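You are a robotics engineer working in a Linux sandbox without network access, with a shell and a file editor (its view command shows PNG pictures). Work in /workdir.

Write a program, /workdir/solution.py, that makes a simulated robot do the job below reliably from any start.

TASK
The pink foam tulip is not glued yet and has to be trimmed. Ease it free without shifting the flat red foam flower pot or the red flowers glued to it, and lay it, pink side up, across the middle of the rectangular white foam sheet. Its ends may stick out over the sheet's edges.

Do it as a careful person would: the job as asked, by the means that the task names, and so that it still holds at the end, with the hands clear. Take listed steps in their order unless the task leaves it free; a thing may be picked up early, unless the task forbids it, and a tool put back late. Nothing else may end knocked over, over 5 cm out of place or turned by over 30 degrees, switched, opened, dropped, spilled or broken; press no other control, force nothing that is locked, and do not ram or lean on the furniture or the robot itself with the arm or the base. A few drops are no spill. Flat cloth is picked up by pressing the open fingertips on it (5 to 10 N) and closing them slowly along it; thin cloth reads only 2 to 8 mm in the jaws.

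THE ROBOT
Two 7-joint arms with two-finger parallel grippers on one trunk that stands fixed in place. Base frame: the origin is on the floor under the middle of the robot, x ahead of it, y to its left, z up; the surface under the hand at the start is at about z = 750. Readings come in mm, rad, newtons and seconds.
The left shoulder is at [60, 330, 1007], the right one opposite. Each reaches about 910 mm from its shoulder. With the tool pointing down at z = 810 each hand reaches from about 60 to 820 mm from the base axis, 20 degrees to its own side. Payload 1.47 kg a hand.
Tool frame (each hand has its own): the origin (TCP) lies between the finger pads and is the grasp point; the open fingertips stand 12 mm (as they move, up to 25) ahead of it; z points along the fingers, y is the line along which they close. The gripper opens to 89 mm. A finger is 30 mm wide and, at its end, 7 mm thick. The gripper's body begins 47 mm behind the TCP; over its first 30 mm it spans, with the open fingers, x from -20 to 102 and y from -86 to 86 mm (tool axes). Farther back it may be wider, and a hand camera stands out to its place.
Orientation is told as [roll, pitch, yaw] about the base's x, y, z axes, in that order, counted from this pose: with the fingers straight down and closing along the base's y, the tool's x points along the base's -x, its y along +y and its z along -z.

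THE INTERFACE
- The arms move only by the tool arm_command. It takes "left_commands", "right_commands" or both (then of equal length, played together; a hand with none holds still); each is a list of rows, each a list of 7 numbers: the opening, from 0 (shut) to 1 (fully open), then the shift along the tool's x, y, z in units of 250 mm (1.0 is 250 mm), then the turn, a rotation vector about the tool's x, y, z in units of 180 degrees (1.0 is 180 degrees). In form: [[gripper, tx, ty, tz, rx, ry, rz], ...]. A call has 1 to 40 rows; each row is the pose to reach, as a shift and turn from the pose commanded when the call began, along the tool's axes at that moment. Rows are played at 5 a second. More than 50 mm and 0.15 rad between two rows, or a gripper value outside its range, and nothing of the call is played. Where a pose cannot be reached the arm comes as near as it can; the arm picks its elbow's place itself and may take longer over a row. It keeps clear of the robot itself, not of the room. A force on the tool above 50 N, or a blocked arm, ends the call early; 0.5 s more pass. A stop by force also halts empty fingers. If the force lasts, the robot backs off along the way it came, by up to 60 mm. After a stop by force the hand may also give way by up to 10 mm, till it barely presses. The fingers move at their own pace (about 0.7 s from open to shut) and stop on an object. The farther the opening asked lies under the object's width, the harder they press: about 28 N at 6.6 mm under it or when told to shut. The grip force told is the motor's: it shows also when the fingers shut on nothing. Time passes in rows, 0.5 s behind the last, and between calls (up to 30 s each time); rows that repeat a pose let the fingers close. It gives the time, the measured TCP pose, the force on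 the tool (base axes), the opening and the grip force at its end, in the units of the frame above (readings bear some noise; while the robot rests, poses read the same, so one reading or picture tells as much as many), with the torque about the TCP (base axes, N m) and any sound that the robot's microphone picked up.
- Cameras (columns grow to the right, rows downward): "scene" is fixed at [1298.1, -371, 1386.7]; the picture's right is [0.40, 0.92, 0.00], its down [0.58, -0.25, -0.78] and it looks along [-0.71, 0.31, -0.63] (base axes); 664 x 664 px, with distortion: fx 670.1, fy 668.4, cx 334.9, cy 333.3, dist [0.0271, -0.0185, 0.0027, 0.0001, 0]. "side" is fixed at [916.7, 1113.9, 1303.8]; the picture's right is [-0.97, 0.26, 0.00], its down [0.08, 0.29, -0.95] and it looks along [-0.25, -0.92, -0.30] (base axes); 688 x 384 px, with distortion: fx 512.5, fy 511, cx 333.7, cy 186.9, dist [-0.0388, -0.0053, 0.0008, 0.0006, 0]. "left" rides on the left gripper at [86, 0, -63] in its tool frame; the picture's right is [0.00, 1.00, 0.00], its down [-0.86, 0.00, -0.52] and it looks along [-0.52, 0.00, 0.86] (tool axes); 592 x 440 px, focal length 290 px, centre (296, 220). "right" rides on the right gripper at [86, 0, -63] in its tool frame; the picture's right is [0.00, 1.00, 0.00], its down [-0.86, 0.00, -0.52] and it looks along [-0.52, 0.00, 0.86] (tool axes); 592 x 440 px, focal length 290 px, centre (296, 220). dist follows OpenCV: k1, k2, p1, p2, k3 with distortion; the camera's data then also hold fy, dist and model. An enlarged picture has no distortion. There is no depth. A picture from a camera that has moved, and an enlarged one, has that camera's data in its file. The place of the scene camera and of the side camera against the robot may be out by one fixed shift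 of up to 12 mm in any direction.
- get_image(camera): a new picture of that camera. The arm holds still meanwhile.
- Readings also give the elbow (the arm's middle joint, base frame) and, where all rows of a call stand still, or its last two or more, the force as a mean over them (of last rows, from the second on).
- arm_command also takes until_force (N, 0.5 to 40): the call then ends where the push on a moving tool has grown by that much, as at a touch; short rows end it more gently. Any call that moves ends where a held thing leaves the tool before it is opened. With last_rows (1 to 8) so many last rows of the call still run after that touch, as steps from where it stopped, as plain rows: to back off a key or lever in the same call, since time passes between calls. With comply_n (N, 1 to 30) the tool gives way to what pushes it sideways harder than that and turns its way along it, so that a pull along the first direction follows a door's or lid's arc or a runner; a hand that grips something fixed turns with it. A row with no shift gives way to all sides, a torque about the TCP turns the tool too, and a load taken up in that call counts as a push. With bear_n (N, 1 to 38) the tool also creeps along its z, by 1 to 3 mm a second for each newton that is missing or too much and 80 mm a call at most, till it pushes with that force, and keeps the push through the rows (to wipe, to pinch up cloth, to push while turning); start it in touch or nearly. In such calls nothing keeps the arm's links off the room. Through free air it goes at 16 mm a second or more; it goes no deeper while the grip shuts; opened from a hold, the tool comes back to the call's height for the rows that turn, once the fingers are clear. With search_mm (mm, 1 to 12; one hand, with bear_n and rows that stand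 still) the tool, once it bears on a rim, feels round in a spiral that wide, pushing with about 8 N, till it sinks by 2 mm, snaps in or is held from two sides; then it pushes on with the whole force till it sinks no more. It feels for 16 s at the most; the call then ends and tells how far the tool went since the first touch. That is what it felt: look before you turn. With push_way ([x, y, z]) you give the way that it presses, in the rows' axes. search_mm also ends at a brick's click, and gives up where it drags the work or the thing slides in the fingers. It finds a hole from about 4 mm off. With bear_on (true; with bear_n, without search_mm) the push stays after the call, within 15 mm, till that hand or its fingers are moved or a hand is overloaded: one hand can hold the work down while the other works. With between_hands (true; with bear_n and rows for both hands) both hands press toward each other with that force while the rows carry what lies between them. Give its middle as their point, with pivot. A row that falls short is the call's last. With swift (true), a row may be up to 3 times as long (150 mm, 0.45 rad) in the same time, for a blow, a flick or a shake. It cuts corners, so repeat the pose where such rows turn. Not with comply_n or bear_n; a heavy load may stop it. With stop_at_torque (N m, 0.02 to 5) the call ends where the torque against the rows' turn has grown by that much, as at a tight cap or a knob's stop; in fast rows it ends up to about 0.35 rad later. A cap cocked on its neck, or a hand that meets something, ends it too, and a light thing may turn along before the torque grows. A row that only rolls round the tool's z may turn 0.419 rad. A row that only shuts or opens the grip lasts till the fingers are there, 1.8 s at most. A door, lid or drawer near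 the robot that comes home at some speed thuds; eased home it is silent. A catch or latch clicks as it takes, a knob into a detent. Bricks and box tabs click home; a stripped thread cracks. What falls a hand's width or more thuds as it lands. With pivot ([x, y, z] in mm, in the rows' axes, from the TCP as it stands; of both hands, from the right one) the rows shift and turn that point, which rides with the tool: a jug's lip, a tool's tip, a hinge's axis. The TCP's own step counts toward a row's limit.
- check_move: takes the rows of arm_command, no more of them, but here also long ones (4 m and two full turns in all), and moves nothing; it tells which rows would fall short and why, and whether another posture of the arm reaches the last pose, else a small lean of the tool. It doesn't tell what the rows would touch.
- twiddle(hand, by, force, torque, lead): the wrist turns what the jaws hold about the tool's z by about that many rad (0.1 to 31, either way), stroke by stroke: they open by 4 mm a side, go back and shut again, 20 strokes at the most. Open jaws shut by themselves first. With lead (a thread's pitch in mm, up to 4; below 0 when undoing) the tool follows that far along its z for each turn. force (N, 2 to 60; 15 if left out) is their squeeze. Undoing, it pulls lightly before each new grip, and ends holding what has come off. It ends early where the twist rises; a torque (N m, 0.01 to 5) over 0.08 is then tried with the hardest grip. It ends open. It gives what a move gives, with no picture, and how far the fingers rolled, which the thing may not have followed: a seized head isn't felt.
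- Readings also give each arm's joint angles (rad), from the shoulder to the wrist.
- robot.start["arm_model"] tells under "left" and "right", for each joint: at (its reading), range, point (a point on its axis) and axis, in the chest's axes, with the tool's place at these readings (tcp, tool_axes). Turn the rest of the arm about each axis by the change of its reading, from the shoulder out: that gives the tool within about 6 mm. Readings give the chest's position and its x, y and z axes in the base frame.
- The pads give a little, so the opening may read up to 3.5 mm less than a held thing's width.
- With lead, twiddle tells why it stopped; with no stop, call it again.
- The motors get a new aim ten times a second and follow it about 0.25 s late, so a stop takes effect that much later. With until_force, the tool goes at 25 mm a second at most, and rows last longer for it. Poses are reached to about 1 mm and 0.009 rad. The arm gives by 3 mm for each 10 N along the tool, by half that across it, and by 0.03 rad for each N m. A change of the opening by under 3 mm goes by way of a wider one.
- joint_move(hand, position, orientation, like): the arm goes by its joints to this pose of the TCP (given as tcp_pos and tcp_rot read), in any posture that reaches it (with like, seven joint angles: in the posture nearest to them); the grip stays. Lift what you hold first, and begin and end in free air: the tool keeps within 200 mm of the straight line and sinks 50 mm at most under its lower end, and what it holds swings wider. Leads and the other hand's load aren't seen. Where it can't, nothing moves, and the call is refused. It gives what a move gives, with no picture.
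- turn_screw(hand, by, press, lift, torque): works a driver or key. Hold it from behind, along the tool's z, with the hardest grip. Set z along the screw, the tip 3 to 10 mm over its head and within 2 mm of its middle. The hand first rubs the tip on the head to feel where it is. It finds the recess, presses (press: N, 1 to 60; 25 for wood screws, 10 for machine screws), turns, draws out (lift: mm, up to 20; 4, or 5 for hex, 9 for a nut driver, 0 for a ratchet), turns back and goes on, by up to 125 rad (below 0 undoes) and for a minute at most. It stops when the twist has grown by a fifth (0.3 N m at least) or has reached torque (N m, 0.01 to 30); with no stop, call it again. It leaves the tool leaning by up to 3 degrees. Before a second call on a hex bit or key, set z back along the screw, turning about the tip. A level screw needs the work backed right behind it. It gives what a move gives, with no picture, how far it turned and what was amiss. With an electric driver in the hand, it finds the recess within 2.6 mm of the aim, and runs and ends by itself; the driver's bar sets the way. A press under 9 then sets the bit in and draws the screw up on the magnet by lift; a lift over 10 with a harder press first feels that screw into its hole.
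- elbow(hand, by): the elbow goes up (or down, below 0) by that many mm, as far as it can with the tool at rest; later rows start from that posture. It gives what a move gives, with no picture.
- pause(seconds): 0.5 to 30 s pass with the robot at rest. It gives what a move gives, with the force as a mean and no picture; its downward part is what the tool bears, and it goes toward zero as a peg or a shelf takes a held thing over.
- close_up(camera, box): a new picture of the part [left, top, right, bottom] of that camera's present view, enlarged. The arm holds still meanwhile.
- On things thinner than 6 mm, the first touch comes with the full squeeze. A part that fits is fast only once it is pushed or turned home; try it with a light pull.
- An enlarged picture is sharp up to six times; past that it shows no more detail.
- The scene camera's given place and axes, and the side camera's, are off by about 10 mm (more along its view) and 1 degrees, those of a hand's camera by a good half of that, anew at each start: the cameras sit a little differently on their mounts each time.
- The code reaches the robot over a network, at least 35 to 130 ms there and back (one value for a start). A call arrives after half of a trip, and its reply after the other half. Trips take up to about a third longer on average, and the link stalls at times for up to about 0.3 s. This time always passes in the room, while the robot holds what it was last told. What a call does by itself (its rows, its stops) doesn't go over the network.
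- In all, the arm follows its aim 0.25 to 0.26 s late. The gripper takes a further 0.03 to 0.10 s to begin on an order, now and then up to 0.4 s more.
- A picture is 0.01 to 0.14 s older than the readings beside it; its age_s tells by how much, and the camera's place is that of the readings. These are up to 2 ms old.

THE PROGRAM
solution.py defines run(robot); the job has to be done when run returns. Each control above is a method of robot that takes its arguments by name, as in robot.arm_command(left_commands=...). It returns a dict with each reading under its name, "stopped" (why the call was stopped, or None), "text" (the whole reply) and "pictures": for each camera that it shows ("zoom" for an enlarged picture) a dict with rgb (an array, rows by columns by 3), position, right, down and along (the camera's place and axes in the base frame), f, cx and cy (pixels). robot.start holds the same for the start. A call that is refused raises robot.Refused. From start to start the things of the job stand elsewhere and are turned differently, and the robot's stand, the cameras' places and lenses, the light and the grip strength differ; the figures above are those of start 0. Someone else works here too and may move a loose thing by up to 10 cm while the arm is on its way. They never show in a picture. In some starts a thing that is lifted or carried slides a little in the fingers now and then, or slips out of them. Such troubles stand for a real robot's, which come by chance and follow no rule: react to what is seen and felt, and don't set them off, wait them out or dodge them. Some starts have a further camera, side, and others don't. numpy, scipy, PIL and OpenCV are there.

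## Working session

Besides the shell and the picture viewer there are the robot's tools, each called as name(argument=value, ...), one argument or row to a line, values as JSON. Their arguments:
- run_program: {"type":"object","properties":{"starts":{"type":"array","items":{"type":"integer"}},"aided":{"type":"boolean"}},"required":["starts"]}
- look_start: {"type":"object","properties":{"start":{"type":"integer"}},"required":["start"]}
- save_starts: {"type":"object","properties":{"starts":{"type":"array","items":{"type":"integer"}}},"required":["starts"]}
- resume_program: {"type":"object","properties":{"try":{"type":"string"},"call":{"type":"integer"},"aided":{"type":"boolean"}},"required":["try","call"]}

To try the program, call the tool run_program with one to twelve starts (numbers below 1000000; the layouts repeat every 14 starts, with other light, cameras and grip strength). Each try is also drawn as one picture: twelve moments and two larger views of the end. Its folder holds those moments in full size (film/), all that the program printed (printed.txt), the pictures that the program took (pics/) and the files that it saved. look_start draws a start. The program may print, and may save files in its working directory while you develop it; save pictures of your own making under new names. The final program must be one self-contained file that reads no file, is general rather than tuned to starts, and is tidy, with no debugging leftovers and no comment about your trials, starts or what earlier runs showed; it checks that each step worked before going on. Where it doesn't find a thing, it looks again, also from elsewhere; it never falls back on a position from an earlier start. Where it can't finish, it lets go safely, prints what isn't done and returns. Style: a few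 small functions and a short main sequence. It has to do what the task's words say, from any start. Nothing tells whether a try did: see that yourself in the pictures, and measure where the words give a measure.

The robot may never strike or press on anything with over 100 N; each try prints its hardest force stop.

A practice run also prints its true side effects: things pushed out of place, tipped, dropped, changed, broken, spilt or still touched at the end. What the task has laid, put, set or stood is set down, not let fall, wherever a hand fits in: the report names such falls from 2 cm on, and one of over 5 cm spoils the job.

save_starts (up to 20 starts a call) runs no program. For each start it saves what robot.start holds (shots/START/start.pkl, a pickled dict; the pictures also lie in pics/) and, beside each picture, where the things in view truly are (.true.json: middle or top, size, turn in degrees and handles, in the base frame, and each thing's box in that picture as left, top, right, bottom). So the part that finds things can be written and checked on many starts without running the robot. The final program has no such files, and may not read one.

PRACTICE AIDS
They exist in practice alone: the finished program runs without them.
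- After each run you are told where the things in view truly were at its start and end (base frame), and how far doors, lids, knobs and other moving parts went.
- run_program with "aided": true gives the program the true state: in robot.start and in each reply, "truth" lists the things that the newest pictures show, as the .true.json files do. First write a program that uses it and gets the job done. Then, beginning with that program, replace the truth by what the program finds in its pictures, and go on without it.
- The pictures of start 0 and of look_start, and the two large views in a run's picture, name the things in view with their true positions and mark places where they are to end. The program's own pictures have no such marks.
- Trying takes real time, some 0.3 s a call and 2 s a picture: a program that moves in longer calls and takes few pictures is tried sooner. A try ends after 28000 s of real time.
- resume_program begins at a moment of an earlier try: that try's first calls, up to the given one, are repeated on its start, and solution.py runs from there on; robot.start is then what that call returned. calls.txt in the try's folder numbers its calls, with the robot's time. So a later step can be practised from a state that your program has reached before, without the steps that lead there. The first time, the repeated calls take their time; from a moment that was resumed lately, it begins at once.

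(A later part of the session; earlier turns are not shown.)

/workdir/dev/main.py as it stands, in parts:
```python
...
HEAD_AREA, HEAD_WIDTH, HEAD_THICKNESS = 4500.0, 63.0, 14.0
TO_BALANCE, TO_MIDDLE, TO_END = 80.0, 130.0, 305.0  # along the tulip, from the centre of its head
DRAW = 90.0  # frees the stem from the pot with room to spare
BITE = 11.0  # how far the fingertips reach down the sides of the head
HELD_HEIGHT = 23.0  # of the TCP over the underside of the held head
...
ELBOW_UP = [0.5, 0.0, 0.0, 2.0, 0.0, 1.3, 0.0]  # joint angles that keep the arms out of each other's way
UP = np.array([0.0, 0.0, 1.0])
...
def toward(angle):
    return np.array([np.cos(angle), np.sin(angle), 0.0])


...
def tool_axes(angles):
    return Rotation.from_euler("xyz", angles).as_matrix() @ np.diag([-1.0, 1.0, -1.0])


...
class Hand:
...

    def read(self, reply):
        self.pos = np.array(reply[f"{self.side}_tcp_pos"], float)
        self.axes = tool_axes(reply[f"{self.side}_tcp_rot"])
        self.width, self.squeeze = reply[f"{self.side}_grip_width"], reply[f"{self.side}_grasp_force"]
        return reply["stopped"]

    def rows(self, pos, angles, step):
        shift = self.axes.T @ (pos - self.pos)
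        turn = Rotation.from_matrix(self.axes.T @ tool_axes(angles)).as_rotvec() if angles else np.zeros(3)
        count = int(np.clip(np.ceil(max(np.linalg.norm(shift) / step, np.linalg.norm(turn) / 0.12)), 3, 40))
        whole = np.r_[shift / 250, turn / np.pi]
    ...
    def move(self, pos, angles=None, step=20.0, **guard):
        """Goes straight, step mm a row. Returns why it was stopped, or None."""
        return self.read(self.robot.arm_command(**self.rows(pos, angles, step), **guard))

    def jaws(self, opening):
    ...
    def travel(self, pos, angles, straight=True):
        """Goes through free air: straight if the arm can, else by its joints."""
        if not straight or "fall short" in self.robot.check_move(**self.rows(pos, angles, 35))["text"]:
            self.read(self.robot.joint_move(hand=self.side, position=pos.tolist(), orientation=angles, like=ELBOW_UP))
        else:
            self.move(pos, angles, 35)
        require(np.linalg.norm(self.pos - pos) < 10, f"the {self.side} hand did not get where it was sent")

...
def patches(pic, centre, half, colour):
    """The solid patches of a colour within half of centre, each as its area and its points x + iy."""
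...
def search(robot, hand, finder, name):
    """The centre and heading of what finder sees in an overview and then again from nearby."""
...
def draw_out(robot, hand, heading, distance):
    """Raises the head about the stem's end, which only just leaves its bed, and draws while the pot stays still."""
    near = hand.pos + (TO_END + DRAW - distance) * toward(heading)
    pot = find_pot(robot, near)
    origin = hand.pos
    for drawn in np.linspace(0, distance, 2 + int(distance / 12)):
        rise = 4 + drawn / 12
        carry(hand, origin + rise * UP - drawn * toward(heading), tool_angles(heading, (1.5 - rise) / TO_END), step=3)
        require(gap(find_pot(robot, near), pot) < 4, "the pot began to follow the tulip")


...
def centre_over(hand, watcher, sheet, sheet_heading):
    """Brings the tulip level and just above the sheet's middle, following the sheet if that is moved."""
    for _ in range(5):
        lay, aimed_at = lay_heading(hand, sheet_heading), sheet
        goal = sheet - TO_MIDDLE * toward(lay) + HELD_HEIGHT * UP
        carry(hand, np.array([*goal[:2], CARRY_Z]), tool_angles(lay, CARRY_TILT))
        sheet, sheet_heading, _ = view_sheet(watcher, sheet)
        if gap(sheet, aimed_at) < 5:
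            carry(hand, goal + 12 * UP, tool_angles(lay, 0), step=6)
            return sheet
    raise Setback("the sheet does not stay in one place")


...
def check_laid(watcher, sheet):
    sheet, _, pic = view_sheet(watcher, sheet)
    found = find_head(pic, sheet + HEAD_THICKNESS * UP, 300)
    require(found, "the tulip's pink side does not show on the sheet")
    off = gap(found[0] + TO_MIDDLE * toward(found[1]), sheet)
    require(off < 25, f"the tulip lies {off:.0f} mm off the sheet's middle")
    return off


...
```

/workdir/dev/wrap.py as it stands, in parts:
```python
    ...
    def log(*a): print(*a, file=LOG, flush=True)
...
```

```bash
cd /workdir && sed -n 1,60p runs/020_start104/log.txt | cut -c1-230; cat dev/main.py > solution.py; cat >> solution.py <<'EOF'


def run(robot):
    s = robot.start
    print({k: v for k, v in s.items() if k.startswith('right') and 'joint' not in k})
    r = robot.get_image(camera="scene")
    print([ (t['name'], t['centre'], t['yaw'], t['tilt']) for t in r['truth'] if t['name'] in ('foam tulip', 'foam flower pot')])
    r = robot.get_image(camera="right")
    r = robot.close_up(camera="scene", box=[250, 330, 500, 580])
EOF
```

```text
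1 2s stand_aside>travel JM R 339.5 -520.3 1079.6 / 0.003 0.498 -1.569 w 88.6 0.1 Fz 0.7 E -23 -603 1096 j7 -1.271  |lip 771 -45 807 y90 t0 |pot 961 -83 801 y90 t0 |eet 375 -47 757 y-57 t0 
2 4s stand_aside>travel JM L 340.1 520.2 1079.5 / -0.003 0.503 1.571 w 88.7 0.0 Fz -0.1 E -23 601 1092 j7 -1.269  |lip 771 -45 807 y90 t0 |pot 961 -83 801 y90 t0 |eet 375 -47 757 y-57 t0 
   = find_sheet [354. -44. 762.] 0.56
5 8s search>look  R 243.8 -151.5 1038.4 / -0.007 0.705 -2.376 w 88.6 0.1 Fz 0.5  |lip 771 -45 807 y90 t0 |pot 961 -83 801 y90 t0 |eet 375 -47 757 y-57 t0 
   = find_sheet [382.6 -44.  762. ] 0.56
   = find_head [618.15 -44.16 800.  ] -0.1 5432.0
9 11s search>look  R 483.3 -115.9 1079.7 / 0.003 0.712 -2.665 w 88.6 0.1 Fz 0.0  |lip 771 -45 807 y90 t0 |pot 961 -83 801 y90 t0 |eet 375 -47 757 y-57 t0 
   = find_head [654.96 -39.23 800.  ] -0.1 5379.66
12 13s g>measure_head  R 636.6 -74.4 979.8 / -0.005 0.545 -1.906 w 88.6 0.1 Fz 0.3  |lip 771 -45 807 y90 t0 |pot 961 -83 801 y90 t0 |eet 375 -47 757 y-57 t0 
   = find_head [647.91 -35.45 800.  ] -0.12 5245.62
15 15s g>measure_head  R 637.8 -76.3 922.5 / 0.007 0.543 -1.895 w 88.6 0.0 Fz 0.1  |lip 771 -45 807 y90 t0 |pot 961 -83 801 y90 t0 |eet 375 -47 757 y-57 t0 
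   = find_head [648.29 -35.86 820.54] -0.13 4316.16
18 18s g>measure_head  R 608.5 -22.2 917.9 / -0.002 0.548 2.805 w 88.6 0.0 Fz 0.8  |lip 771 -45 807 y90 t0 |pot 961 -83 801 y90 t0 |eet 375 -47 757 y-57 t0 
   = find_head [648.35 -44.69 816.34] -0.11 4480.28
   = measure_head [643.85 -40.33 816.12] -0.11
20 20s g>feel_top  R 608.4 -22.1 917.6 / 0.0 0.548 2.807 w 0.2 17.2 Fz 0.5  |lip 771 -45 807 y90 t0 |pot 961 -83 801 y90 t0 |eet 375 -47 757 y-57 t0 
22 22s g>feel_top  R 645.0 -39.2 876.3 / -0.002 -0.004 3.03 w 0.2 17.3 Fz -0.2  |lip 771 -45 807 y90 t0 |pot 961 -83 801 y90 t0 |eet 375 -47 757 y-57 t0 
23 28s g>feel_top  R 645.0 -39.7 854.4 / -0.002 -0.004 3.031 w 0.2 16.8 Fz -0.2  |lip 771 -45 807 y90 t0 |pot 961 -83 801 y90 t0 |eet 375 -47 757 y-57 t0 
24 34s g>feel_top  R 644.3 -39.9 838.5 / -0.002 -0.004 3.031 w 0.2 14.7 Fz 0.7  |lip 771 -45 807 y90 t0 |pot 961 -83 801 y90 t0 |eet 375 -47 757 y-57 t0 STOP stopped in row 24 (right hand): the force on the tool changed by as much
25 35s g>feel_top  R 643.8 -39.8 858.2 / -0.004 -0.002 3.031 w 0.2 17.1 Fz 0.1  |lip 771 -45 807 y90 t0 |pot 961 -83 801 y90 t0 |eet 375 -47 757 y-57 t0 
   = feel_top 814.24
26 37s grip_head>jaws  R 643.8 -40.5 857.9 / -0.004 -0.004 3.031 w 82.4 0.1 Fz 0.4  |lip 771 -45 807 y90 t0 |pot 961 -83 801 y90 t0 |eet 375 -47 757 y-57 t0 
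28 38s grip_head>travel  R 645.0 -39.9 873.8 / -0.002 -0.004 3.031 w 82.4 0.2 Fz 0.3  |lip 771 -45 807 y90 t0 |pot 961 -83 801 y90 t0 |eet 375 -47 757 y-57 t0 
   = find_head [650.58 -44.25 814.24] -0.14 4265.11
30 45s grip_head>move  R 644.2 -40.7 818.6 / 0.005 0.0 3.032 w 82.4 0.0 Fz 0.1  |lip 771 -45 807 y90 t0 |pot 961 -83 801 y90 t0 |eet 375 -47 757 y-57 t0 
31 46s grip_head>move  R 642.6 -40.7 823.6 / 0.005 0.0 3.032 w 82.4 0.0 Fz 0.2  |lip 771 -45 807 y90 t0 |pot 961 -83 801 y90 t0 |eet 375 -47 757 y-57 t0 
32 47s grip_head>jaws  R 642.8 -40.8 823.9 / 0.005 0.002 3.032 w 66.5 0.0 Fz -0.2  |lip 771 -45 807 y90 t0 |pot 961 -83 801 y90 t0 |eet 375 -47 757 y-57 t0 
33 49s grip_head>jaws  R 642.8 -40.8 824.1 / 0.005 0.002 3.032 w 63.3 7.3 Fz 0.4  |lip 771 -45 807 y90 t0 |pot 961 -83 801 y90 t0 |eet 375 -47 757 y-57 t0 
34 50s grip_head>jaws  R 642.8 -40.8 824.1 / 0.005 0.002 3.032 w 63.6 3.5 Fz -0.1  |lip 771 -45 807 y90 t0 |pot 961 -83 801 y90 t0 |eet 375 -47 757 y-57 t0 
   = find_pot [951.19 -82.84 824.1 ]
36 51s draw_out>carry  R 642.5 -40.4 828.1 / -0.002 -0.003 3.031 w 63.6 3.0 Fz -0.9  |lip 770 -44 810 y90 t1 |pot 961 -83 801 y90 t0 |eet 375 -47 757 y-57 t0 
   = find_pot [951.19 -82.86 824.1 ]
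38 53s draw_out>carry  R 632.9 -40.7 830.5 / 0.004 -0.013 3.032 w 63.6 3.7 Fz -0.2  |lip 760 -45 812 y90 t1 |pot 961 -83 801 y90 t0 |eet 375 -47 757 y-57 t0 
   = find_pot [951.19 -82.84 824.1 ]
40 55s draw_out>carry  R 620.8 -36.8 829.1 / -0.005 -0.017 3.023 w 63.6 3.1 Fz 0.4  |lip 748 -42 811 y90 t1 |pot 961 -83 801 y90 t0 |eet 375 -47 757 y-57 t0 
   = find_pot [951.18 -82.85 824.1 ]
42 56s draw_out>carry  R 609.3 -38.4 831.2 / 0.005 -0.019 3.034 w 63.6 3.9 Fz 0.4  |lip 737 -43 812 y90 t1 |pot 961 -83 801 y90 t0 |eet 375 -47 757 y-57 t0 
   = find_pot [951.19 -82.85 824.1 ]
44 58s draw_out>carry  R 597.8 -35.2 832.1 / -0.005 -0.023 3.032 w 63.6 2.8 Fz -0.6  |lip 725 -39 812 y90 t1 |pot 961 -83 801 y90 t0 |eet 375 -47 757 y-57 t0 
   = find_pot [951.19 -82.85 824.1 ]
46 60s draw_out>carry  R 586.5 -33.5 832.4 / 0.002 -0.018 3.032 w 63.6 2.9 Fz -0.3  |lip 714 -38 813 y90 t1 |pot 961 -83 801 y90 t0 |eet 375 -47 757 y-57 t0 
   = find_pot [951.19 -82.84 824.1 ]
48 61s draw_out>carry  R 576.4 -33.8 832.8 / -0.002 -0.03 3.025 w 63.6 2.4 Fz -0.3  |lip 704 -39 813 y90 t2 |pot 961 -83 801 y90 t0 |eet 375 -47 757 y-57 t0 
   = find_pot [951.19 -82.84 824.1 ]
50 63s draw_out>carry  R 564.1 -32.6 834.9 / -0.002 -0.028 3.032 w 63.6 3.2 Fz 0.2  |lip 691 -37 815 y90 t2 |pot 961 -83 801 y90 t0 |eet 375 -47 757 y-57 t0 
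   = find_pot [951.19 -82.85 824.1 ]
52 64s draw_out>carry  R 553.4 -30.6 835.6 / 0.004 -0.037 3.032 w 63.6 3.2 Fz -0.1  |lip 681 -35 814 y90 t2 |pot 961 -83 801 y90 t0 |eet 375 -47 757 y-57 t0 
   = find_pot [951.18 -82.84 824.1 ]
54 66s bring_over>jaws  R 552.7 -30.8 834.9 / 0.004 -0.037 3.032 w 62.8 8.4 Fz -0.6  |lip 680 -35 813 y90 t2 |pot 961 -83 801 y90 t0 |eet 375 -47 757 y-57 t0 
55 68s bring_over>carry  R 553.0 -31.2 855.3 / -0.002 0.202 3.023 w 62.8 8.4 Fz -0.3  |lip 682 -37 864 y89 t12 |pot 961 -83 801 y90 t0 |eet 375 -47 757 y-57 t0 
56 71s bring_over>carry  R 301.4 -32.5 853.8 / 0.004 0.202 3.032 w 62.8 9.0 Fz -0.3  |lip 430 -37 863 y90 t12 |pot 961 -83 801 y90 t0 |eet 375 -47 757 y-57 t0 
57 72s bring_over>carry  R 311.7 -70.6 855.2 / -0.003 0.202 -2.721 w 62.8 9.0 Fz 1.1  |lip 425 -9 864 y120 t12 |pot 961 -83 801 y90 t0 |eet 375 -47 757 y-57 t0 
58 74s bring_over>carry  R 337.0 -106.2 856.5 / 0.002 0.199 -2.185 w 62.8 9.3 Fz 0.1  |lip 403 4 865 y151 t12 |pot 961 -83 801 y90 t0 |eet 375 -47 757 y-57 t0 
59 76s bring_over>carry  R 375.1 -120.4 855.7 / 0.002 0.203 -1.656 w 62.8 8.7 Fz 0.0  |lip 376 8 865 y-179 t12 |pot 961 -83 801 y90 t0 |eet 375 -47 757 y-57 t0 
60 77s bring_over>carry  R 417.5 -111.6 854.8 / 0.0 0.202 -1.12 w 62.8 9.0 Fz -0.6  |lip 353 0 864 y-148 t12 |pot 961 -83 801 y90 t0 |eet 375 -47 757 y-57 t0 
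61 79s centre_over>carry  R 438.8 -159.8 849.0 / 0.0 0.202 -1.122 w 62.8 8.9 Fz 0.2  |lip 374 -48 858 y-148 t12 |pot 961 -83 801 y90 t0 |eet 375 -47 757 y-57 t0 
63 83s centre_over>view_sheet  L 383.9 110.2 1018.0 / -0.002 0.717 1.571 w 88.7 0.1 Fz -1.3  |lip 375 -49 858 y-148 t12 |pot 961 -83 801 y90 t0 |eet 375 -47 757 y-57 t0 
   = find_sheet [367.2 -46.2 762. ] 0.56
65 85s centre_over>carry  R 424.2 -164.5 850.8 / -0.005 0.194 -1.117 w 62.8 8.5 Fz -0.9  |lip 359 -53 859 y-148 t11 |pot 961 -83 801 y90 t0 |eet 375 -47 757 y-57 t0 
67 87s centre_over>view_sheet  L 365.9 106.2 1017.6 / -0.002 0.717 1.571 w 88.7 0.2 Fz -0.8  |lip 359 -53 859 y-148 t11 |pot 961 -83 801 y90 t0 |eet 375 -47 757 y-57 t0 
```

resume_program(
  try="019_start104",
  call=34,
  aided=true,
)

```text
start 104: the program ran to its end; ended at 50 s after 3 calls; force stops 0; side effects: pink flower is still touched; picture: runs/021_start104/film.png
truly, at the start (base frame, mm): foam tulip middle [771.0, -45.0, 807.0], turned 90.0 degrees; small foam sheet middle [375.0, -47.0, 757.0], turned -57.0 degrees; foam flower pot middle [961.0, -83.0, 801.0], turned 90.0 degrees; foam offcut middle [628.0, 183.0, 789.0], turned 3.0 degrees; foam offcut middle [672.0, 179.0, 823.0], turned 94.0 degrees; foam offcut middle [629.0, 301.0, 819.0], turned 96.0 degrees; foam offcut middle [681.0, 172.0, 806.0], turned 67.0 degrees; foam offcut middle [654.0, 279.0, 810.0], turned 144.0 degrees; foam flower middle [785.0, 34.0, 791.0], turned 90.0 degrees; foam flower middle [756.0, -17.0, 791.0], turned 90.0 degrees; foam offcut middle [728.0, 307.0, 828.0], turned 121.0 degrees; foam leaf middle [747.0, 117.0, 785.0], turned 126.0 degrees; foam offcut middle [642.0, 367.0, 786.0], turned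 65.0 degrees; foam offcut middle [730.0, 288.0, 806.0], turned 101.0 degrees; foam leaf middle [756.0, 210.0, 786.0], turned 177.0 degrees; wooden box lid middle [650.0, -476.0, 819.0], turned to -0.0 degrees (shut 0.0, open 100.0)
truly, at the end (base frame, mm): foam tulip middle [770.0, -45.0, 807.0], turned 90.0 degrees; small foam sheet middle [375.0, -47.0, 757.0], turned -57.0 degrees; foam flower pot middle [960.0, -83.0, 801.0], turned 90.0 degrees; foam flower middle [755.0, -17.0, 791.0], turned 90.0 degrees; foam flower middle [758.0, -95.0, 791.0], turned 90.0 degrees; foam flower middle [784.0, 34.0, 791.0], turned 90.0 degrees; foam flower middle [760.0, -173.0, 791.0], turned 90.0 degrees; foam leaf middle [747.0, 117.0, 785.0], turned 126.0 degrees; foam crumb middle [768.0, 102.0, 784.0], turned 91.0 degrees; foam scrap middle [805.0, 77.0, 786.0], turned 134.0 degrees; foam scrap middle [821.0, 52.0, 786.0], turned 133.0 degrees; foam offcut middle [681.0, 172.0, 806.0], turned 67.0 degrees; foam offcut middle [672.0, 179.0, 823.0], turned 94.0 degrees; foam scrap middle [829.0, 75.0, 786.0], turned 45.0 degrees; foam flower middle [804.0, -212.0, 791.0], turned 90.0 degrees; foam scrap middle [820.0, 91.0, 787.0], turned 148.0 degrees
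truly, parts that move: wooden box lid turns from 0 (shut) to 100 (open) degrees: -0 at the start, -0 to -0 on the way, -0 at the end
{'right_tcp_pos': [642.8, -41.4, 823.5], 'right_tcp_rot': [-0.001, -0.002, 3.028], 'right_wrist_force': [-0.4, 0.0, 0.6], 'right_mean force': [0.04, 0.06, 0.09], 'right_moment': [0.0, 0.03, 0.01], 'right_grip_width': 63.5, 'right_grasp_force': 2.9, 'right_elbow': [230.5, -126.7, 1138.9]}
[('foam tulip', [770.0, -45.0, 807.0], 90.0, 0), ('foam flower pot', [960.0, -83.0, 801.0], 90.0, 0)]
```

resume_program(
  try="019_start104",
  call=38,
  aided=true,
)

```text
start 104: the program ran to its end; ended at 53 s after 3 calls; force stops 0; side effects: pink flower is still touched; picture: runs/022_start104/film.png
truly, at the start (base frame, mm): foam tulip middle [771.0, -45.0, 807.0], turned 90.0 degrees; small foam sheet middle [375.0, -47.0, 757.0], turned -57.0 degrees; foam flower pot middle [961.0, -83.0, 801.0], turned 90.0 degrees; foam offcut middle [628.0, 183.0, 789.0], turned 3.0 degrees; foam offcut middle [672.0, 179.0, 823.0], turned 94.0 degrees; foam offcut middle [629.0, 301.0, 819.0], turned 96.0 degrees; foam offcut middle [681.0, 172.0, 806.0], turned 67.0 degrees; foam offcut middle [654.0, 279.0, 810.0], turned 144.0 degrees; foam flower middle [785.0, 34.0, 791.0], turned 90.0 degrees; foam flower middle [756.0, -17.0, 791.0], turned 90.0 degrees; foam offcut middle [728.0, 307.0, 828.0], turned 121.0 degrees; foam leaf middle [747.0, 117.0, 785.0], turned 126.0 degrees; foam offcut middle [642.0, 367.0, 786.0], turned 65.0 degrees; foam offcut middle [730.0, 288.0, 806.0], turned 101.0 degrees; foam leaf middle [756.0, 210.0, 786.0], turned 177.0 degrees; wooden box lid middle [650.0, -476.0, 819.0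], turned to -0.0 degrees (shut 0.0, open 100.0)
truly, at the end (base frame, mm): foam tulip middle [760.0, -45.0, 812.0], turned 90.0 degrees; small foam sheet middle [375.0, -47.0, 757.0], turned -57.0 degrees; foam flower pot middle [960.0, -83.0, 801.0], turned 90.0 degrees; foam flower middle [755.0, -17.0, 791.0], turned 90.0 degrees; foam flower middle [758.0, -95.0, 791.0], turned 90.0 degrees; foam flower middle [784.0, 34.0, 791.0], turned 90.0 degrees; foam flower middle [760.0, -173.0, 791.0], turned 90.0 degrees; foam leaf middle [747.0, 117.0, 785.0], turned 126.0 degrees; foam crumb middle [768.0, 102.0, 784.0], turned 91.0 degrees; foam scrap middle [805.0, 77.0, 786.0], turned 134.0 degrees; foam scrap middle [821.0, 52.0, 786.0], turned 133.0 degrees; foam offcut middle [681.0, 172.0, 806.0], turned 67.0 degrees; foam offcut middle [672.0, 179.0, 823.0], turned 94.0 degrees; foam offcut middle [628.0, 183.0, 789.0], turned 3.0 degrees; foam flower middle [804.0, -212.0, 791.0], turned 90.0 degrees; foam scrap middle [829.0, 75.0, 786.0], turned 45.0 degrees
truly, parts that move: wooden box lid turns from 0 (shut) to 100 (open) degrees: -0 at the start, -0 to -0 on the way, -0 at the end
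{'right_tcp_pos': [632.5, -41.0, 830.5], 'right_tcp_rot': [0.004, -0.011, 3.028], 'right_wrist_force': [1.0, -0.4, 0.4], 'right_moment': [-0.02, 0.0, 0.02], 'right_grip_width': 63.6, 'right_grasp_force': 3.2, 'right_elbow': [224.5, -124.4, 1149.5]}
[('foam tulip', [760.0, -45.0, 812.0], 90.0, 1), ('foam flower pot', [960.0, -83.0, 801.0], 90.0, 0)]
```

resume_program(
  try="019_start104",
  call=40,
  aided=true,
)

```text
start 104: the program ran to its end; ended at 55 s after 3 calls; force stops 0; side effects: pink flower is still touched; picture: runs/023_start104/film.png
truly, at the start (base frame, mm): foam tulip middle [771.0, -45.0, 807.0], turned 90.0 degrees; small foam sheet middle [375.0, -47.0, 757.0], turned -57.0 degrees; foam flower pot middle [961.0, -83.0, 801.0], turned 90.0 degrees; foam offcut middle [628.0, 183.0, 789.0], turned 3.0 degrees; foam offcut middle [672.0, 179.0, 823.0], turned 94.0 degrees; foam offcut middle [629.0, 301.0, 819.0], turned 96.0 degrees; foam offcut middle [681.0, 172.0, 806.0], turned 67.0 degrees; foam offcut middle [654.0, 279.0, 810.0], turned 144.0 degrees; foam flower middle [785.0, 34.0, 791.0], turned 90.0 degrees; foam flower middle [756.0, -17.0, 791.0], turned 90.0 degrees; foam offcut middle [728.0, 307.0, 828.0], turned 121.0 degrees; foam leaf middle [747.0, 117.0, 785.0], turned 126.0 degrees; foam offcut middle [642.0, 367.0, 786.0], turned 65.0 degrees; foam offcut middle [730.0, 288.0, 806.0], turned 101.0 degrees; foam leaf middle [756.0, 210.0, 786.0], turned 177.0 degrees; wooden box lid middle [650.0, -476.0, 819.0], turned to -0.0 degrees (shut 0.0, open 100.0)
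truly, at the end (base frame, mm): foam tulip middle [748.0, -40.0, 811.0], turned 91.0 degrees; small foam sheet middle [375.0, -47.0, 757.0], turned -57.0 degrees; foam flower pot middle [960.0, -83.0, 801.0], turned 90.0 degrees; foam flower middle [755.0, -17.0, 791.0], turned 90.0 degrees; foam flower middle [758.0, -95.0, 791.0], turned 90.0 degrees; foam flower middle [784.0, 34.0, 791.0], turned 90.0 degrees; foam flower middle [760.0, -173.0, 791.0], turned 90.0 degrees; foam leaf middle [747.0, 117.0, 785.0], turned 126.0 degrees; foam crumb middle [768.0, 102.0, 784.0], turned 91.0 degrees; foam offcut middle [681.0, 172.0, 806.0], turned 67.0 degrees; foam scrap middle [805.0, 77.0, 786.0], turned 134.0 degrees; foam offcut middle [672.0, 179.0, 823.0], turned 94.0 degrees; foam scrap middle [821.0, 52.0, 786.0], turned 133.0 degrees; foam offcut middle [628.0, 183.0, 789.0], turned 3.0 degrees; foam flower middle [804.0, -212.0, 791.0], turned 90.0 degrees; foam scrap middle [829.0, 75.0, 786.0], turned 45.0 degrees
truly, parts that move: wooden box lid turns from 0 (shut) to 100 (open) degrees: -0 at the start, -0 to -0 on the way, -0 at the end
{'right_tcp_pos': [620.5, -37.1, 828.8], 'right_tcp_rot': [-0.005, -0.014, 3.039], 'right_wrist_force': [1.0, -0.4, 0.4], 'right_moment': [-0.02, 0.0, 0.02], 'right_grip_width': 63.6, 'right_grasp_force': 3.2, 'right_elbow': [215.5, -122.4, 1156.5]}
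[('foam tulip', [748.0, -40.0, 811.0], 91.0, 1), ('foam flower pot', [960.0, -83.0, 801.0], 90.0, 0)]
```

```bash
cd /workdir && cat runs/019_start104/pics/040_scene.json | head -c 700; echo; cat > dev/pot104.py <<'EOF'
import sys,json,glob,numpy as np
from PIL import Image
sys.path.insert(0,'dev'); import main as M
def load(f):
    j=json.load(open(f.replace('.png','.json')))
    p={k:(np.array(v,float) if isinstance(v,list) else v) for k,v in j.items()}
    p['rgb']=np.array(Image.open(f).convert('RGB')); return p
d=sys.argv[1]
j0=None
for f in sorted(glob.glob(d+'/pics/*_scene.png')):
    try: p=load(f); j0=p
    except FileNotFoundError:
        p=dict(j0); p['rgb']=np.array(Image.open(f).convert('RGB'))
    a,pts=max(M.patches(p,np.array([950,-80,824.]),220,M.is_red),key=lambda p:p[0])
    print(f[-13:],round(a),np.round(pts.mean(),1))
EOF
python dev/pot104.py runs/019_start104; python - <<'EOF'
from PIL import Image
fs=['040','042','044','046','056','086']
W=Image.new('RGB',(1500,1100))
for i,f in enumerate(fs):
    W.paste(Image.open(f'/workdir/runs/019_start104/pics/{f}_scene.png').crop((140,300,440,630)).resize((500,550),Image.LANCZOS),((i%3)*500,(i//3)*550))
W.save('/workdir/dev/m104.png')
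EOF
```

```text
{"position": [1408.6, 304.0, 1798.4], "right": [-0.4575, 0.8892, 0.0], "down": [0.637, 0.3278, -0.6977], "along": [-0.6204, -0.3192, -0.7164], "f": 887.2, "cx": 334.9, "cy": 333.3, "fy": 884.9, "dist": [0.0271, -0.0185, 0.0027, 0.0001, 0], "model": "radial", "age_s": 0.111}
000_scene.png 20654 (951.2-82.9j)
003_scene.png 20687 (951.3-82.9j)
007_scene.png 20681 (951.3-82.9j)
040_scene.png 20646 (950.1-82.6j)
042_scene.png 20643 (950.1-82.5j)
044_scene.png 20649 (950.1-82.5j)
046_scene.png 20639 (942.9-80.4j)
056_scene.png 20686 (942.4-80.7j)
060_scene.png 20682 (942.4-80.6j)
086_scene.png 20645 (942.3-80.6j)
088_scene.png 20645 (942.3-80.6j)
090_scene.png 20643 (942.3-80.6j)
092_scene.png 20639 (942.4-80.6j)
094_scene.png 20643 (942.3-80.6j)
096_scene.png 20637 (942.4-80.6j)
098_scene.png 20635 (942.3-80.6j)
100_scene.png 20635 (942.3-80.6j)
109_scene.png 20682 (942.4-80.7j)
113_scene.png 20681 (942.4-80.6j)
138_scene.png 20631 (942.4-80.6j)
140_scene.png 20629 (942.4-80.6j)
142_scene.png 20630 (942.4-80.6j)
```

View /workdir/dev/m104.png

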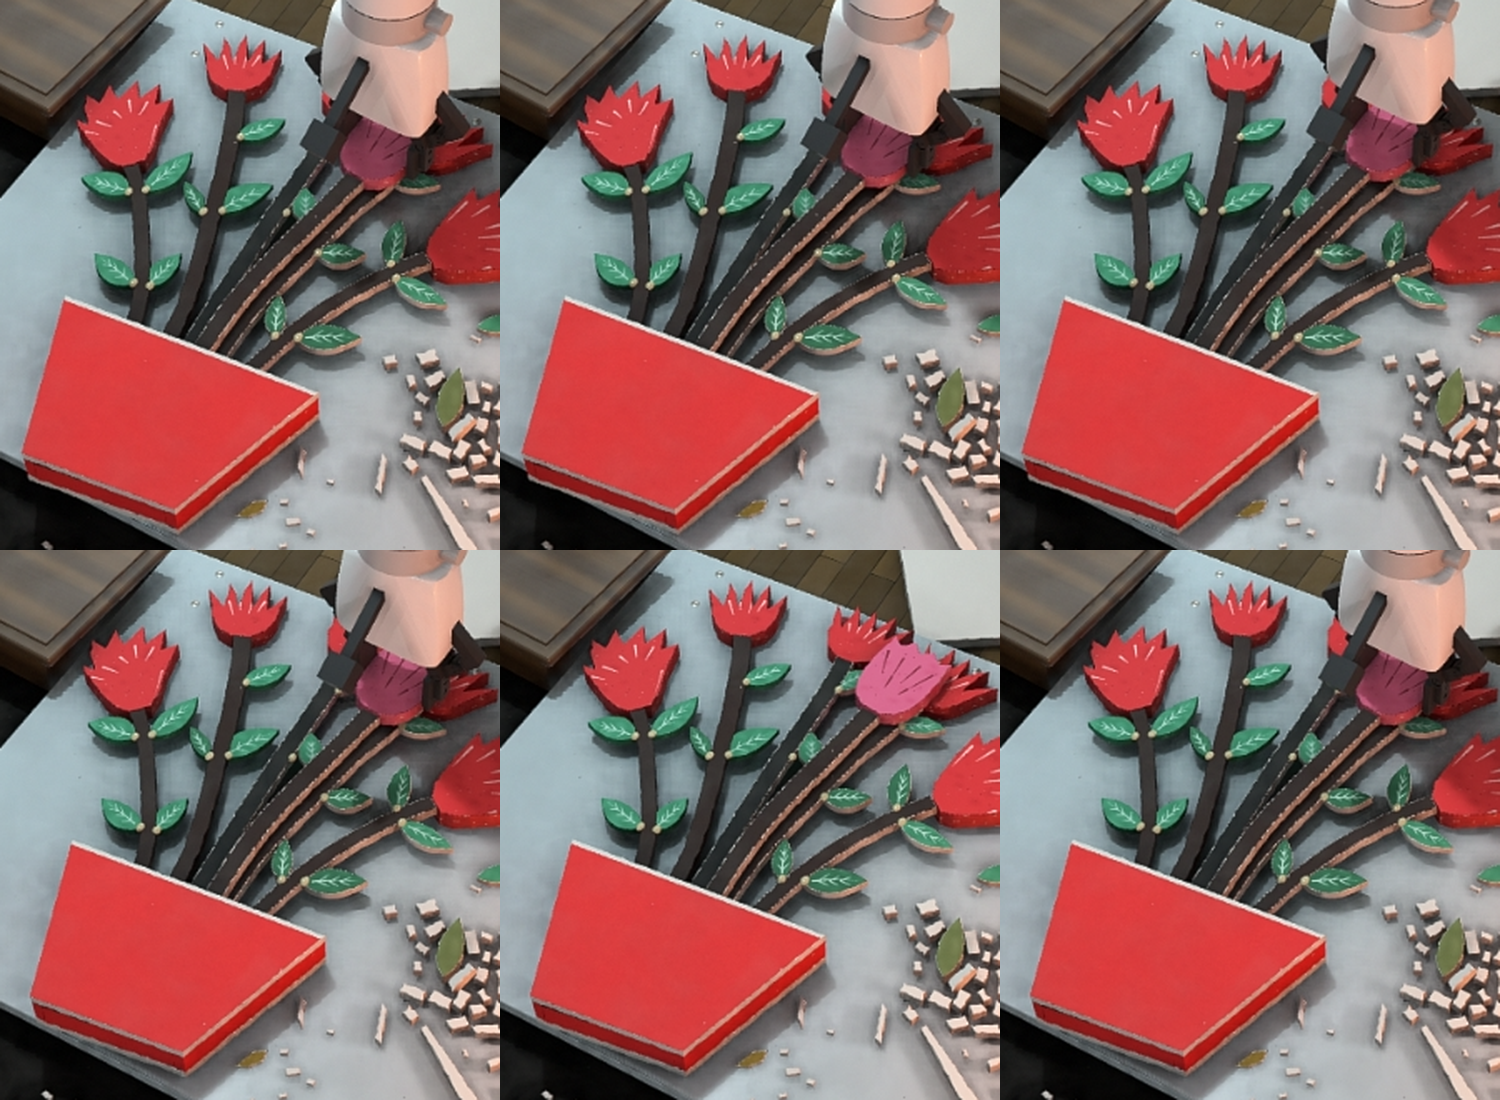

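```bash
cd /workdir && cat > dev/potstat.py <<'EOF'
import re,glob,numpy as np
n=0
for d in sorted(glob.glob('runs/0*_start*')):
    try: L=open(d+'/log.txt').read()
    except: continue
    P=np.array([[float(x) for x in m] for m in re.findall(r'\|pot (\S+) (\S+) (\S+) y(\S+) t(\S+)',L)])
    if not len(P): continue
    segs=[];cur=[]
    for l in L.splitlines():
        m=re.search(r'find_pot \[(.*?)\]',l)
        if m: cur.append(np.array(m.group(1).split(),float)[:2])
        elif 'grip_head' in l and cur: segs.append(cur);cur=[]
    if cur: segs.append(cur)
    if not segs: continue
    n+=1
    seen=[round(float(np.linalg.norm(np.array(s)-s[0],axis=1).max()),1) for s in segs]
    t=np.linalg.norm(P[-1,:2]-P[0,:2])
    if t>0 or max(seen)>0.3: print(d[5:],'true',round(t,1),'seen',seen,'slips',L.count('slipped'))
print(n)
EOF
python dev/potstat.py; python - <<'EOF'
import json,glob
f=sorted(glob.glob('/workdir/shots/0/pics/*scene*.true.json'))[0]
j=json.load(open(f))
for t in (j if isinstance(j,list) else j.get('things',j)):
    if t['name'] in('foam tulip','foam flower pot','foam flower','small foam sheet'): print(t)
EOF
```

```text
008_start12 true 1.0 seen [1.6] slips 0
009_start10 true 0.0 seen [0.4] slips 0
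009_start3 true 1.0 seen [0.1] slips 0
009_start6 true 2.2 seen [3.1, 0.0] slips 0
011_start11 true 1.0 seen [0.0] slips 0
011_start2 true 2.0 seen [0.0] slips 0
016_start0 true 1.0 seen [0.0] slips 0
017_start24 true 1.0 seen [0.0] slips 0
017_start28 true 1.4 seen [0.0] slips 0
018_start12 true 1.0 seen [0.0, 0.0] slips 1
018_start34 true 1.4 seen [0.9] slips 0
018_start35 true 1.0 seen [0.0] slips 0
51
{'name': 'foam tulip', 'centre': [771.0, -45.0, 807.0], 'size': [78.0, 347.0, 14.0], 'yaw': 90.0, 'tilt': 0, 'foot_top_z': [800.0, 814.0], 'box': [346, 311, 448, 467]}
{'name': 'small foam sheet', 'centre': [407.0, -2.0, 757.0], 'size': [192.0, 252.0, 12.0], 'yaw': -79.0, 'tilt': 0, 'foot_top_z': [750.0, 764.0], 'box': [249, 226, 424, 316]}
{'name': 'foam flower pot', 'centre': [961.0, -83.0, 801.0], 'size': [217.0, 143.0, 39.0], 'yaw': 90.0, 'tilt': 0, 'foot_top_z': [782.0, 821.0], 'box': [355, 431, 560, 609]}
{'name': 'foam flower', 'centre': [785.0, 34.0, 791.0], 'size': [173.0, 310.0, 18.0], 'yaw': 90.0, 'tilt': 0, 'foot_top_z': [782.0, 800.0], 'box': [420, 312, 489, 456]}
{'name': 'foam flower', 'centre': [756.0, -17.0, 791.0], 'size': [112.0, 388.0, 18.0], 'yaw': 90.0, 'tilt': 0, 'foot_top_z': [782.0, 800.0], 'box': [353, 301, 451, 461]}
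```

```bash
cd /workdir && for s in 100 103 104; do echo == $s; grep -E "find_sheet|centre_over|set_down|check_laid|measure_head \[|find_head" runs/020_start$s/log.txt | cut -c1-200; done
```

```text
== 100
   = find_sheet [350. 212. 762.] 1.4
   = find_sheet [330.2 229.6 762. ] 1.4
   = find_head [ 642.56 -157.03  800.  ] -0.13 5404.0
   = find_head [ 652.33 -137.25  800.  ] -0.08 5423.22
   = find_head [ 643.42 -136.24  800.  ] -0.1 5250.08
   = find_head [ 643.95 -136.84  820.85] -0.12 4406.9
   = find_head [ 647.4  -141.95  818.76] -0.11 4515.56
   = measure_head [ 643.13 -141.11  818.93] -0.11
   = find_head [ 648.58 -140.62  814.14] -0.15 4517.22
60 84s centre_over>carry  R 307.6 101.5 852.2 / -0.004 0.201 -1.742 w 62.8 8.7 Fz -0.7  |lip 319 230 862 y177 t12 |pot 961 -183 801 y90 t0 |eet 329 223 756 y171 t0 
62 86s centre_over>view_sheet  L 330.8 383.0 1017.5 / 0.0 0.716 1.566 w 88.8 0.0 Fz -0.9  |lip 318 231 862 y177 t12 |pot 961 -183 801 y90 t0 |eet 329 223 756 y171 t0 
   = find_sheet [323.6 234.  762. ] 1.4
64 88s centre_over>carry  R 300.2 106.0 850.8 / -0.002 0.202 -1.749 w 62.8 8.9 Fz -0.5  |lip 312 235 861 y176 t12 |pot 961 -183 801 y90 t0 |eet 329 223 756 y171 t0 
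66 89s centre_over>view_sheet  L 323.0 387.7 1017.5 / -0.003 0.718 1.574 w 88.8 0.1 Fz 0.0  |lip 312 235 861 y176 t12 |pot 961 -183 801 y90 t0 |eet 329 223 756 y171 t0 
   = find_sheet [323.6 231.8 762. ] 1.4
68 92s centre_over>carry  R 301.0 105.6 797.4 / 0.001 0.002 -1.742 w 62.8 8.4 Fz 0.2  |lip 312 234 781 y177 t0 |pot 961 -183 801 y90 t0 |eet 329 223 756 y171 t0 
69 95s set_down>move  R 300.2 106.6 785.5 / 0.001 0.002 -1.742 w 62.8 8.5 Fz 0.9  |lip 311 235 769 y177 t0 |pot 961 -183 801 y90 t0 |eet 329 223 756 y171 t0 
70 96s set_down>jaws  R 300.1 106.5 785.0 / 0.001 0.002 -1.742 w 66.6 0.0 Fz -0.4  |lip 311 235 769 y177 t0 |pot 961 -183 801 y90 t0 |eet 329 223 756 y171 t0 
71 97s set_down>jaws  R 300.1 106.5 785.0 / 0.001 0.002 -1.742 w 81.6 0.0 Fz 0.5  |lip 311 235 769 y177 t0 |pot 961 -183 801 y90 t0 |eet 329 223 756 y171 t0 
72 100s set_down>move  R 301.1 106.0 979.8 / 0.001 0.004 -1.742 w 81.6 0.0 Fz 0.1  |lip 311 235 769 y177 t0 |pot 961 -183 801 y90 t0 |eet 329 223 756 y171 t0 
73 101s set_down>jaws  R 300.9 106.2 979.7 / 0.001 0.002 -1.742 w 88.2 0.0 Fz 0.0  |lip 311 235 769 y177 t0 |pot 961 -183 801 y90 t0 |eet 329 223 756 y171 t0 
76 106s g>check_laid  L 323.4 385.2 1018.8 / -0.002 0.717 1.565 w 88.8 0.1 Fz 0.7  |lip 311 235 769 y177 t0 |pot 961 -183 801 y90 t0 |eet 329 223 756 y171 t0 
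   = find_sheet [323.6 231.8 762. ] 1.4
   = find_head [295.63 120.4  776.  ] 1.43 4576.0
   = check_laid 19.8
== 103
   = find_sheet [346. 176. 762.] 1.57
   = find_sheet [354.8 189.2 762. ] 1.61
   = find_head [ 609.44 -108.75  800.  ] -0.09 5264.0
   = find_head [640.29 -83.07 800.  ] -0.07 5247.77
   = find_head [636.71 -91.42 800.  ] -0.1 5088.96
   = find_head [637.6  -91.26 816.42] -0.12 4448.14
   = find_head [643.28 -85.22 815.25] -0.11 4506.74
   = measure_head [643.45 -91.09 815.32] -0.11
   = find_head [642.15 -86.26 814.24] -0.19 4552.22
60 82s centre_over>carry  R 359.3 60.9 848.3 / -0.003 0.201 -1.538 w 62.8 9.5 Fz 0.9  |lip 344 190 832 y-171 t2 |pot 961 -133 801 y90 t0 |eet 364 189 756 y1 t0 
62 84s centre_over>view_sheet  L 354.5 341.7 1017.7 / 0.002 0.71 1.566 w 88.8 0.0 Fz 0.0  |lip 344 189 833 y-171 t2 |pot 961 -133 801 y90 t0 |eet 364 189 756 y1 t0 
   = find_sheet [370.2 195.8 762. ] 1.57
64 86s centre_over>carry  R 369.6 64.0 851.4 / 0.004 0.206 -1.567 w 62.8 9.3 Fz -0.2  |lip 359 193 836 y-173 t2 |pot 961 -133 801 y90 t0 |eet 364 189 756 y1 t0 
66 87s centre_over>view_sheet  L 369.5 351.1 1018.5 / -0.001 0.722 1.576 w 88.8 0.1 Fz -0.6  |lip 359 193 837 y-173 t2 |pot 961 -133 801 y90 t0 |eet 364 189 756 y1 t0 
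   = find_sheet [370.2 195.8 762. ] 1.57
68 90s centre_over>carry  R 370.8 64.7 798.0 / -0.004 -0.003 -1.576 w 62.8 9.5 Fz 0.3  |lip 361 190 774 y-174 t2 |pot 961 -133 801 y90 t0 |eet 364 189 756 y1 t0 
69 92s set_down>move  R 370.6 65.9 787.0 / -0.004 -0.003 -1.576 w 62.8 9.4 Fz 1.9  |lip 360 191 769 y-173 t0 |pot 961 -133 801 y90 t0 |eet 364 189 756 y1 t0 STOP stopped in row 9 (right hand): the for
70 94s set_down>jaws  R 370.6 65.9 787.0 / -0.004 -0.003 -1.576 w 66.3 0.0 Fz 0.2  |lip 360 191 769 y-173 t0 |pot 961 -133 801 y90 t0 |eet 364 189 756 y1 t0 
71 95s set_down>jaws  R 370.6 65.9 787.0 / -0.004 -0.003 -1.576 w 82.3 0.0 Fz 0.2  |lip 360 191 769 y-173 t0 |pot 961 -133 801 y90 t0 |eet 364 189 756 y1 t0 
72 98s set_down>move  R 370.0 68.0 981.1 / -0.004 -0.003 -1.576 w 82.3 0.0 Fz -0.3  |lip 360 191 769 y-173 t0 |pot 961 -133 801 y90 t0 |eet 364 189 756 y1 t0 
73 99s set_down>jaws  R 370.0 68.0 981.0 / -0.004 -0.003 -1.576 w 88.8 0.2 Fz 0.2  |lip 360 191 769 y-173 t0 |pot 961 -133 801 y90 t0 |eet 364 189 756 y1 t0 
76 103s g>check_laid  L 370.1 349.1 1017.5 / 0.0 0.717 1.571 w 88.8 0.0 Fz 0.7  |lip 360 191 769 y-173 t0 |pot 961 -133 801 y90 t0 |eet 364 189 756 y1 t0 
   = find_sheet [370.2 195.8 762. ] 1.57
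   = find_head [376.76  77.61 776.  ] 1.58 4448.0
   = check_laid 13.18
== 104
   = find_sheet [354. -44. 762.] 0.56
   = find_sheet [382.6 -44.  762. ] 0.56
   = find_head [618.15 -44.16 800.  ] -0.1 5432.0
   = find_head [654.96 -39.23 800.  ] -0.1 5379.66
   = find_head [647.91 -35.45 800.  ] -0.12 5245.62
   = find_head [648.29 -35.86 820.54] -0.13 4316.16
   = find_head [648.35 -44.69 816.34] -0.11 4480.28
   = measure_head [643.85 -40.33 816.12] -0.11
   = find_head [650.58 -44.25 814.24] -0.14 4265.11
61 79s centre_over>carry  R 438.8 -159.8 849.0 / 0.0 0.202 -1.122 w 62.8 8.9 Fz 0.2  |lip 374 -48 858 y-148 t12 |pot 961 -83 801 y90 t0 |eet 375 -47 757 y-57 t0 
63 83s centre_over>view_sheet  L 383.9 110.2 1018.0 / -0.002 0.717 1.571 w 88.7 0.1 Fz -1.3  |lip 375 -49 858 y-148 t12 |pot 961 -83 801 y90 t0 |eet 375 -47 757 y-57 t0 
   = find_sheet [367.2 -46.2 762. ] 0.56
65 85s centre_over>carry  R 424.2 -164.5 850.8 / -0.005 0.194 -1.117 w 62.8 8.5 Fz -0.9  |lip 359 -53 859 y-148 t11 |pot 961 -83 801 y90 t0 |eet 375 -47 757 y-57 t0 
67 87s centre_over>view_sheet  L 365.9 106.2 1017.6 / -0.002 0.717 1.571 w 88.7 0.2 Fz -0.8  |lip 359 -53 859 y-148 t11 |pot 961 -83 801 y90 t0 |eet 375 -47 757 y-57 t0 
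   = find_sheet [367.2 -46.2 762. ] 0.56
69 90s centre_over>carry  R 423.2 -162.7 797.5 / 0.002 0.005 -1.12 w 62.8 9.3 Fz -0.3  |lip 359 -52 774 y-148 t3 |pot 961 -83 801 y90 t0 |eet 375 -47 757 y-57 t1 
70 92s set_down>move  R 423.8 -163.4 785.0 / 0.002 0.005 -1.12 w 62.8 9.1 Fz 0.8  |lip 360 -53 775 y-148 t3 |pot 961 -83 801 y90 t0 |eet 375 -47 757 y-57 t0 
71 93s set_down>jaws  R 423.8 -163.4 785.0 / 0.002 0.005 -1.12 w 66.3 0.0 Fz -0.6  |lip 360 -52 770 y-148 t0 |pot 961 -83 801 y90 t0 |eet 375 -47 757 y-57 t0 
72 94s set_down>jaws  R 423.8 -163.4 785.0 / 0.002 0.005 -1.12 w 81.2 0.1 Fz -0.6  |lip 360 -52 770 y-148 t0 |pot 961 -83 801 y90 t0 |eet 375 -47 757 y-57 t0 
73 97s set_down>move  R 424.7 -163.0 980.1 / 0.003 0.005 -1.122 w 81.2 0.1 Fz 0.2  |lip 360 -52 770 y-148 t0 |pot 961 -83 801 y90 t0 |eet 375 -47 757 y-57 t0 
74 98s set_down>jaws  R 424.7 -162.7 979.9 / 0.003 0.005 -1.12 w 88.2 0.0 Fz 0.6  |lip 360 -52 770 y-148 t0 |pot 961 -83 801 y90 t0 |eet 375 -47 757 y-57 t0 
77 103s g>check_laid  L 366.8 106.7 1017.9 / -0.002 0.717 1.571 w 88.7 0.0 Fz -0.2  |lip 360 -52 770 y-148 t0 |pot 961 -83 801 y90 t0 |eet 375 -47 757 y-57 t0 
   = find_sheet [367.2 -46.2 762. ] 0.56
   = find_head [ 416.78 -163.68  776.  ] 1.96 5199.0
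   = check_laid 3.02
```

```bash
cd /workdir && python - <<'EOF'
s=open('dev/main.py').read()
def rep(a,b):
    global s
    assert s.count(a)==1,a
    s=s.replace(a,b)
rep('''    def read(self, reply):
        self.pos = np.array(reply[f"{self.side}_tcp_pos"], float)
        self.axes = tool_axes(reply[f"{self.side}_tcp_rot"])
        self.width, self.squeeze = reply[f"{self.side}_grip_width"], reply[f"{self.side}_grasp_force"]
        return reply["stopped"]

    def rows(self, pos, angles, step):
        shift = self.axes.T @ (pos - self.pos)
        turn = Rotation.from_matrix(self.axes.T @ tool_axes(angles)).as_rotvec() if angles else np.zeros(3)
''','''    def read(self, reply, aim=None):
        """Takes in a reply. Rows count from the commanded pose, so an aim that was reached stands for the pose."""
        self.pos = np.array(reply[f"{self.side}_tcp_pos"], float)
        self.axes = tool_axes(reply[f"{self.side}_tcp_rot"])
        self.width, self.squeeze = reply[f"{self.side}_grip_width"], reply[f"{self.side}_grasp_force"]
        if aim and not reply["stopped"] and np.linalg.norm(self.pos - aim[0]) < 5:
            self.pos, self.axes = aim
        return reply["stopped"]

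    def rows(self, pos, axes, step):
        shift = self.axes.T @ (pos - self.pos)
        turn = Rotation.from_matrix(self.axes.T @ axes).as_rotvec()
''')
rep('''        return self.read(self.robot.arm_command(**self.rows(pos, angles, step), **guard))
''','''        aim = pos, tool_axes(angles) if angles else self.axes
        return self.read(self.robot.arm_command(**self.rows(*aim, step), **guard), aim)
''')
rep('''        if not straight or "fall short" in self.robot.check_move(**self.rows(pos, angles, 35))["text"]:
            self.read(self.robot.joint_move(hand=self.side, position=pos.tolist(), orientation=angles, like=ELBOW_UP))
        else:
            self.move(pos, angles, 35)
''','''        aim = pos, tool_axes(angles)
        if straight and "fall short" not in self.robot.check_move(**self.rows(*aim, 35))["text"]:
            self.move(pos, angles, 35)
        else:
            reply = self.robot.joint_move(hand=self.side, position=pos.tolist(), orientation=angles, like=ELBOW_UP)
            self.read(reply, aim)
''')
rep('''TO_BALANCE, TO_MIDDLE, TO_END = 80.0, 130.0, 305.0  # along the tulip, from the centre of its head
''','''TO_BALANCE, TO_MIDDLE, TO_END = 80.0, 130.0, 305.0  # along the tulip, from the centre of its head
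SKEW = 0.06  # the middle of the tulip's outline lies a little beside the line of its head
''')
rep('''np.linspace(0, distance, 2 + int(distance / 12))''','''np.linspace(0, distance, 2 + int(distance / 4))''')
rep('''pot) < 4, "the pot began''','''pot) < 1.5, "the pot began''')
rep('''goal = sheet - TO_MIDDLE * toward(lay) + HELD_HEIGHT * UP''','''goal = sheet - TO_MIDDLE * toward(lay + SKEW) + HELD_HEIGHT * UP''')
rep('''TO_MIDDLE * toward(found[1]), sheet)''','''TO_MIDDLE * toward(found[1] + SKEW), sheet)''')
open('dev/main.py','w').write(s)
EOF
cat dev/main.py dev/wrap.py > solution.py; python -m py_compile solution.py
```

```text
(no output)
```

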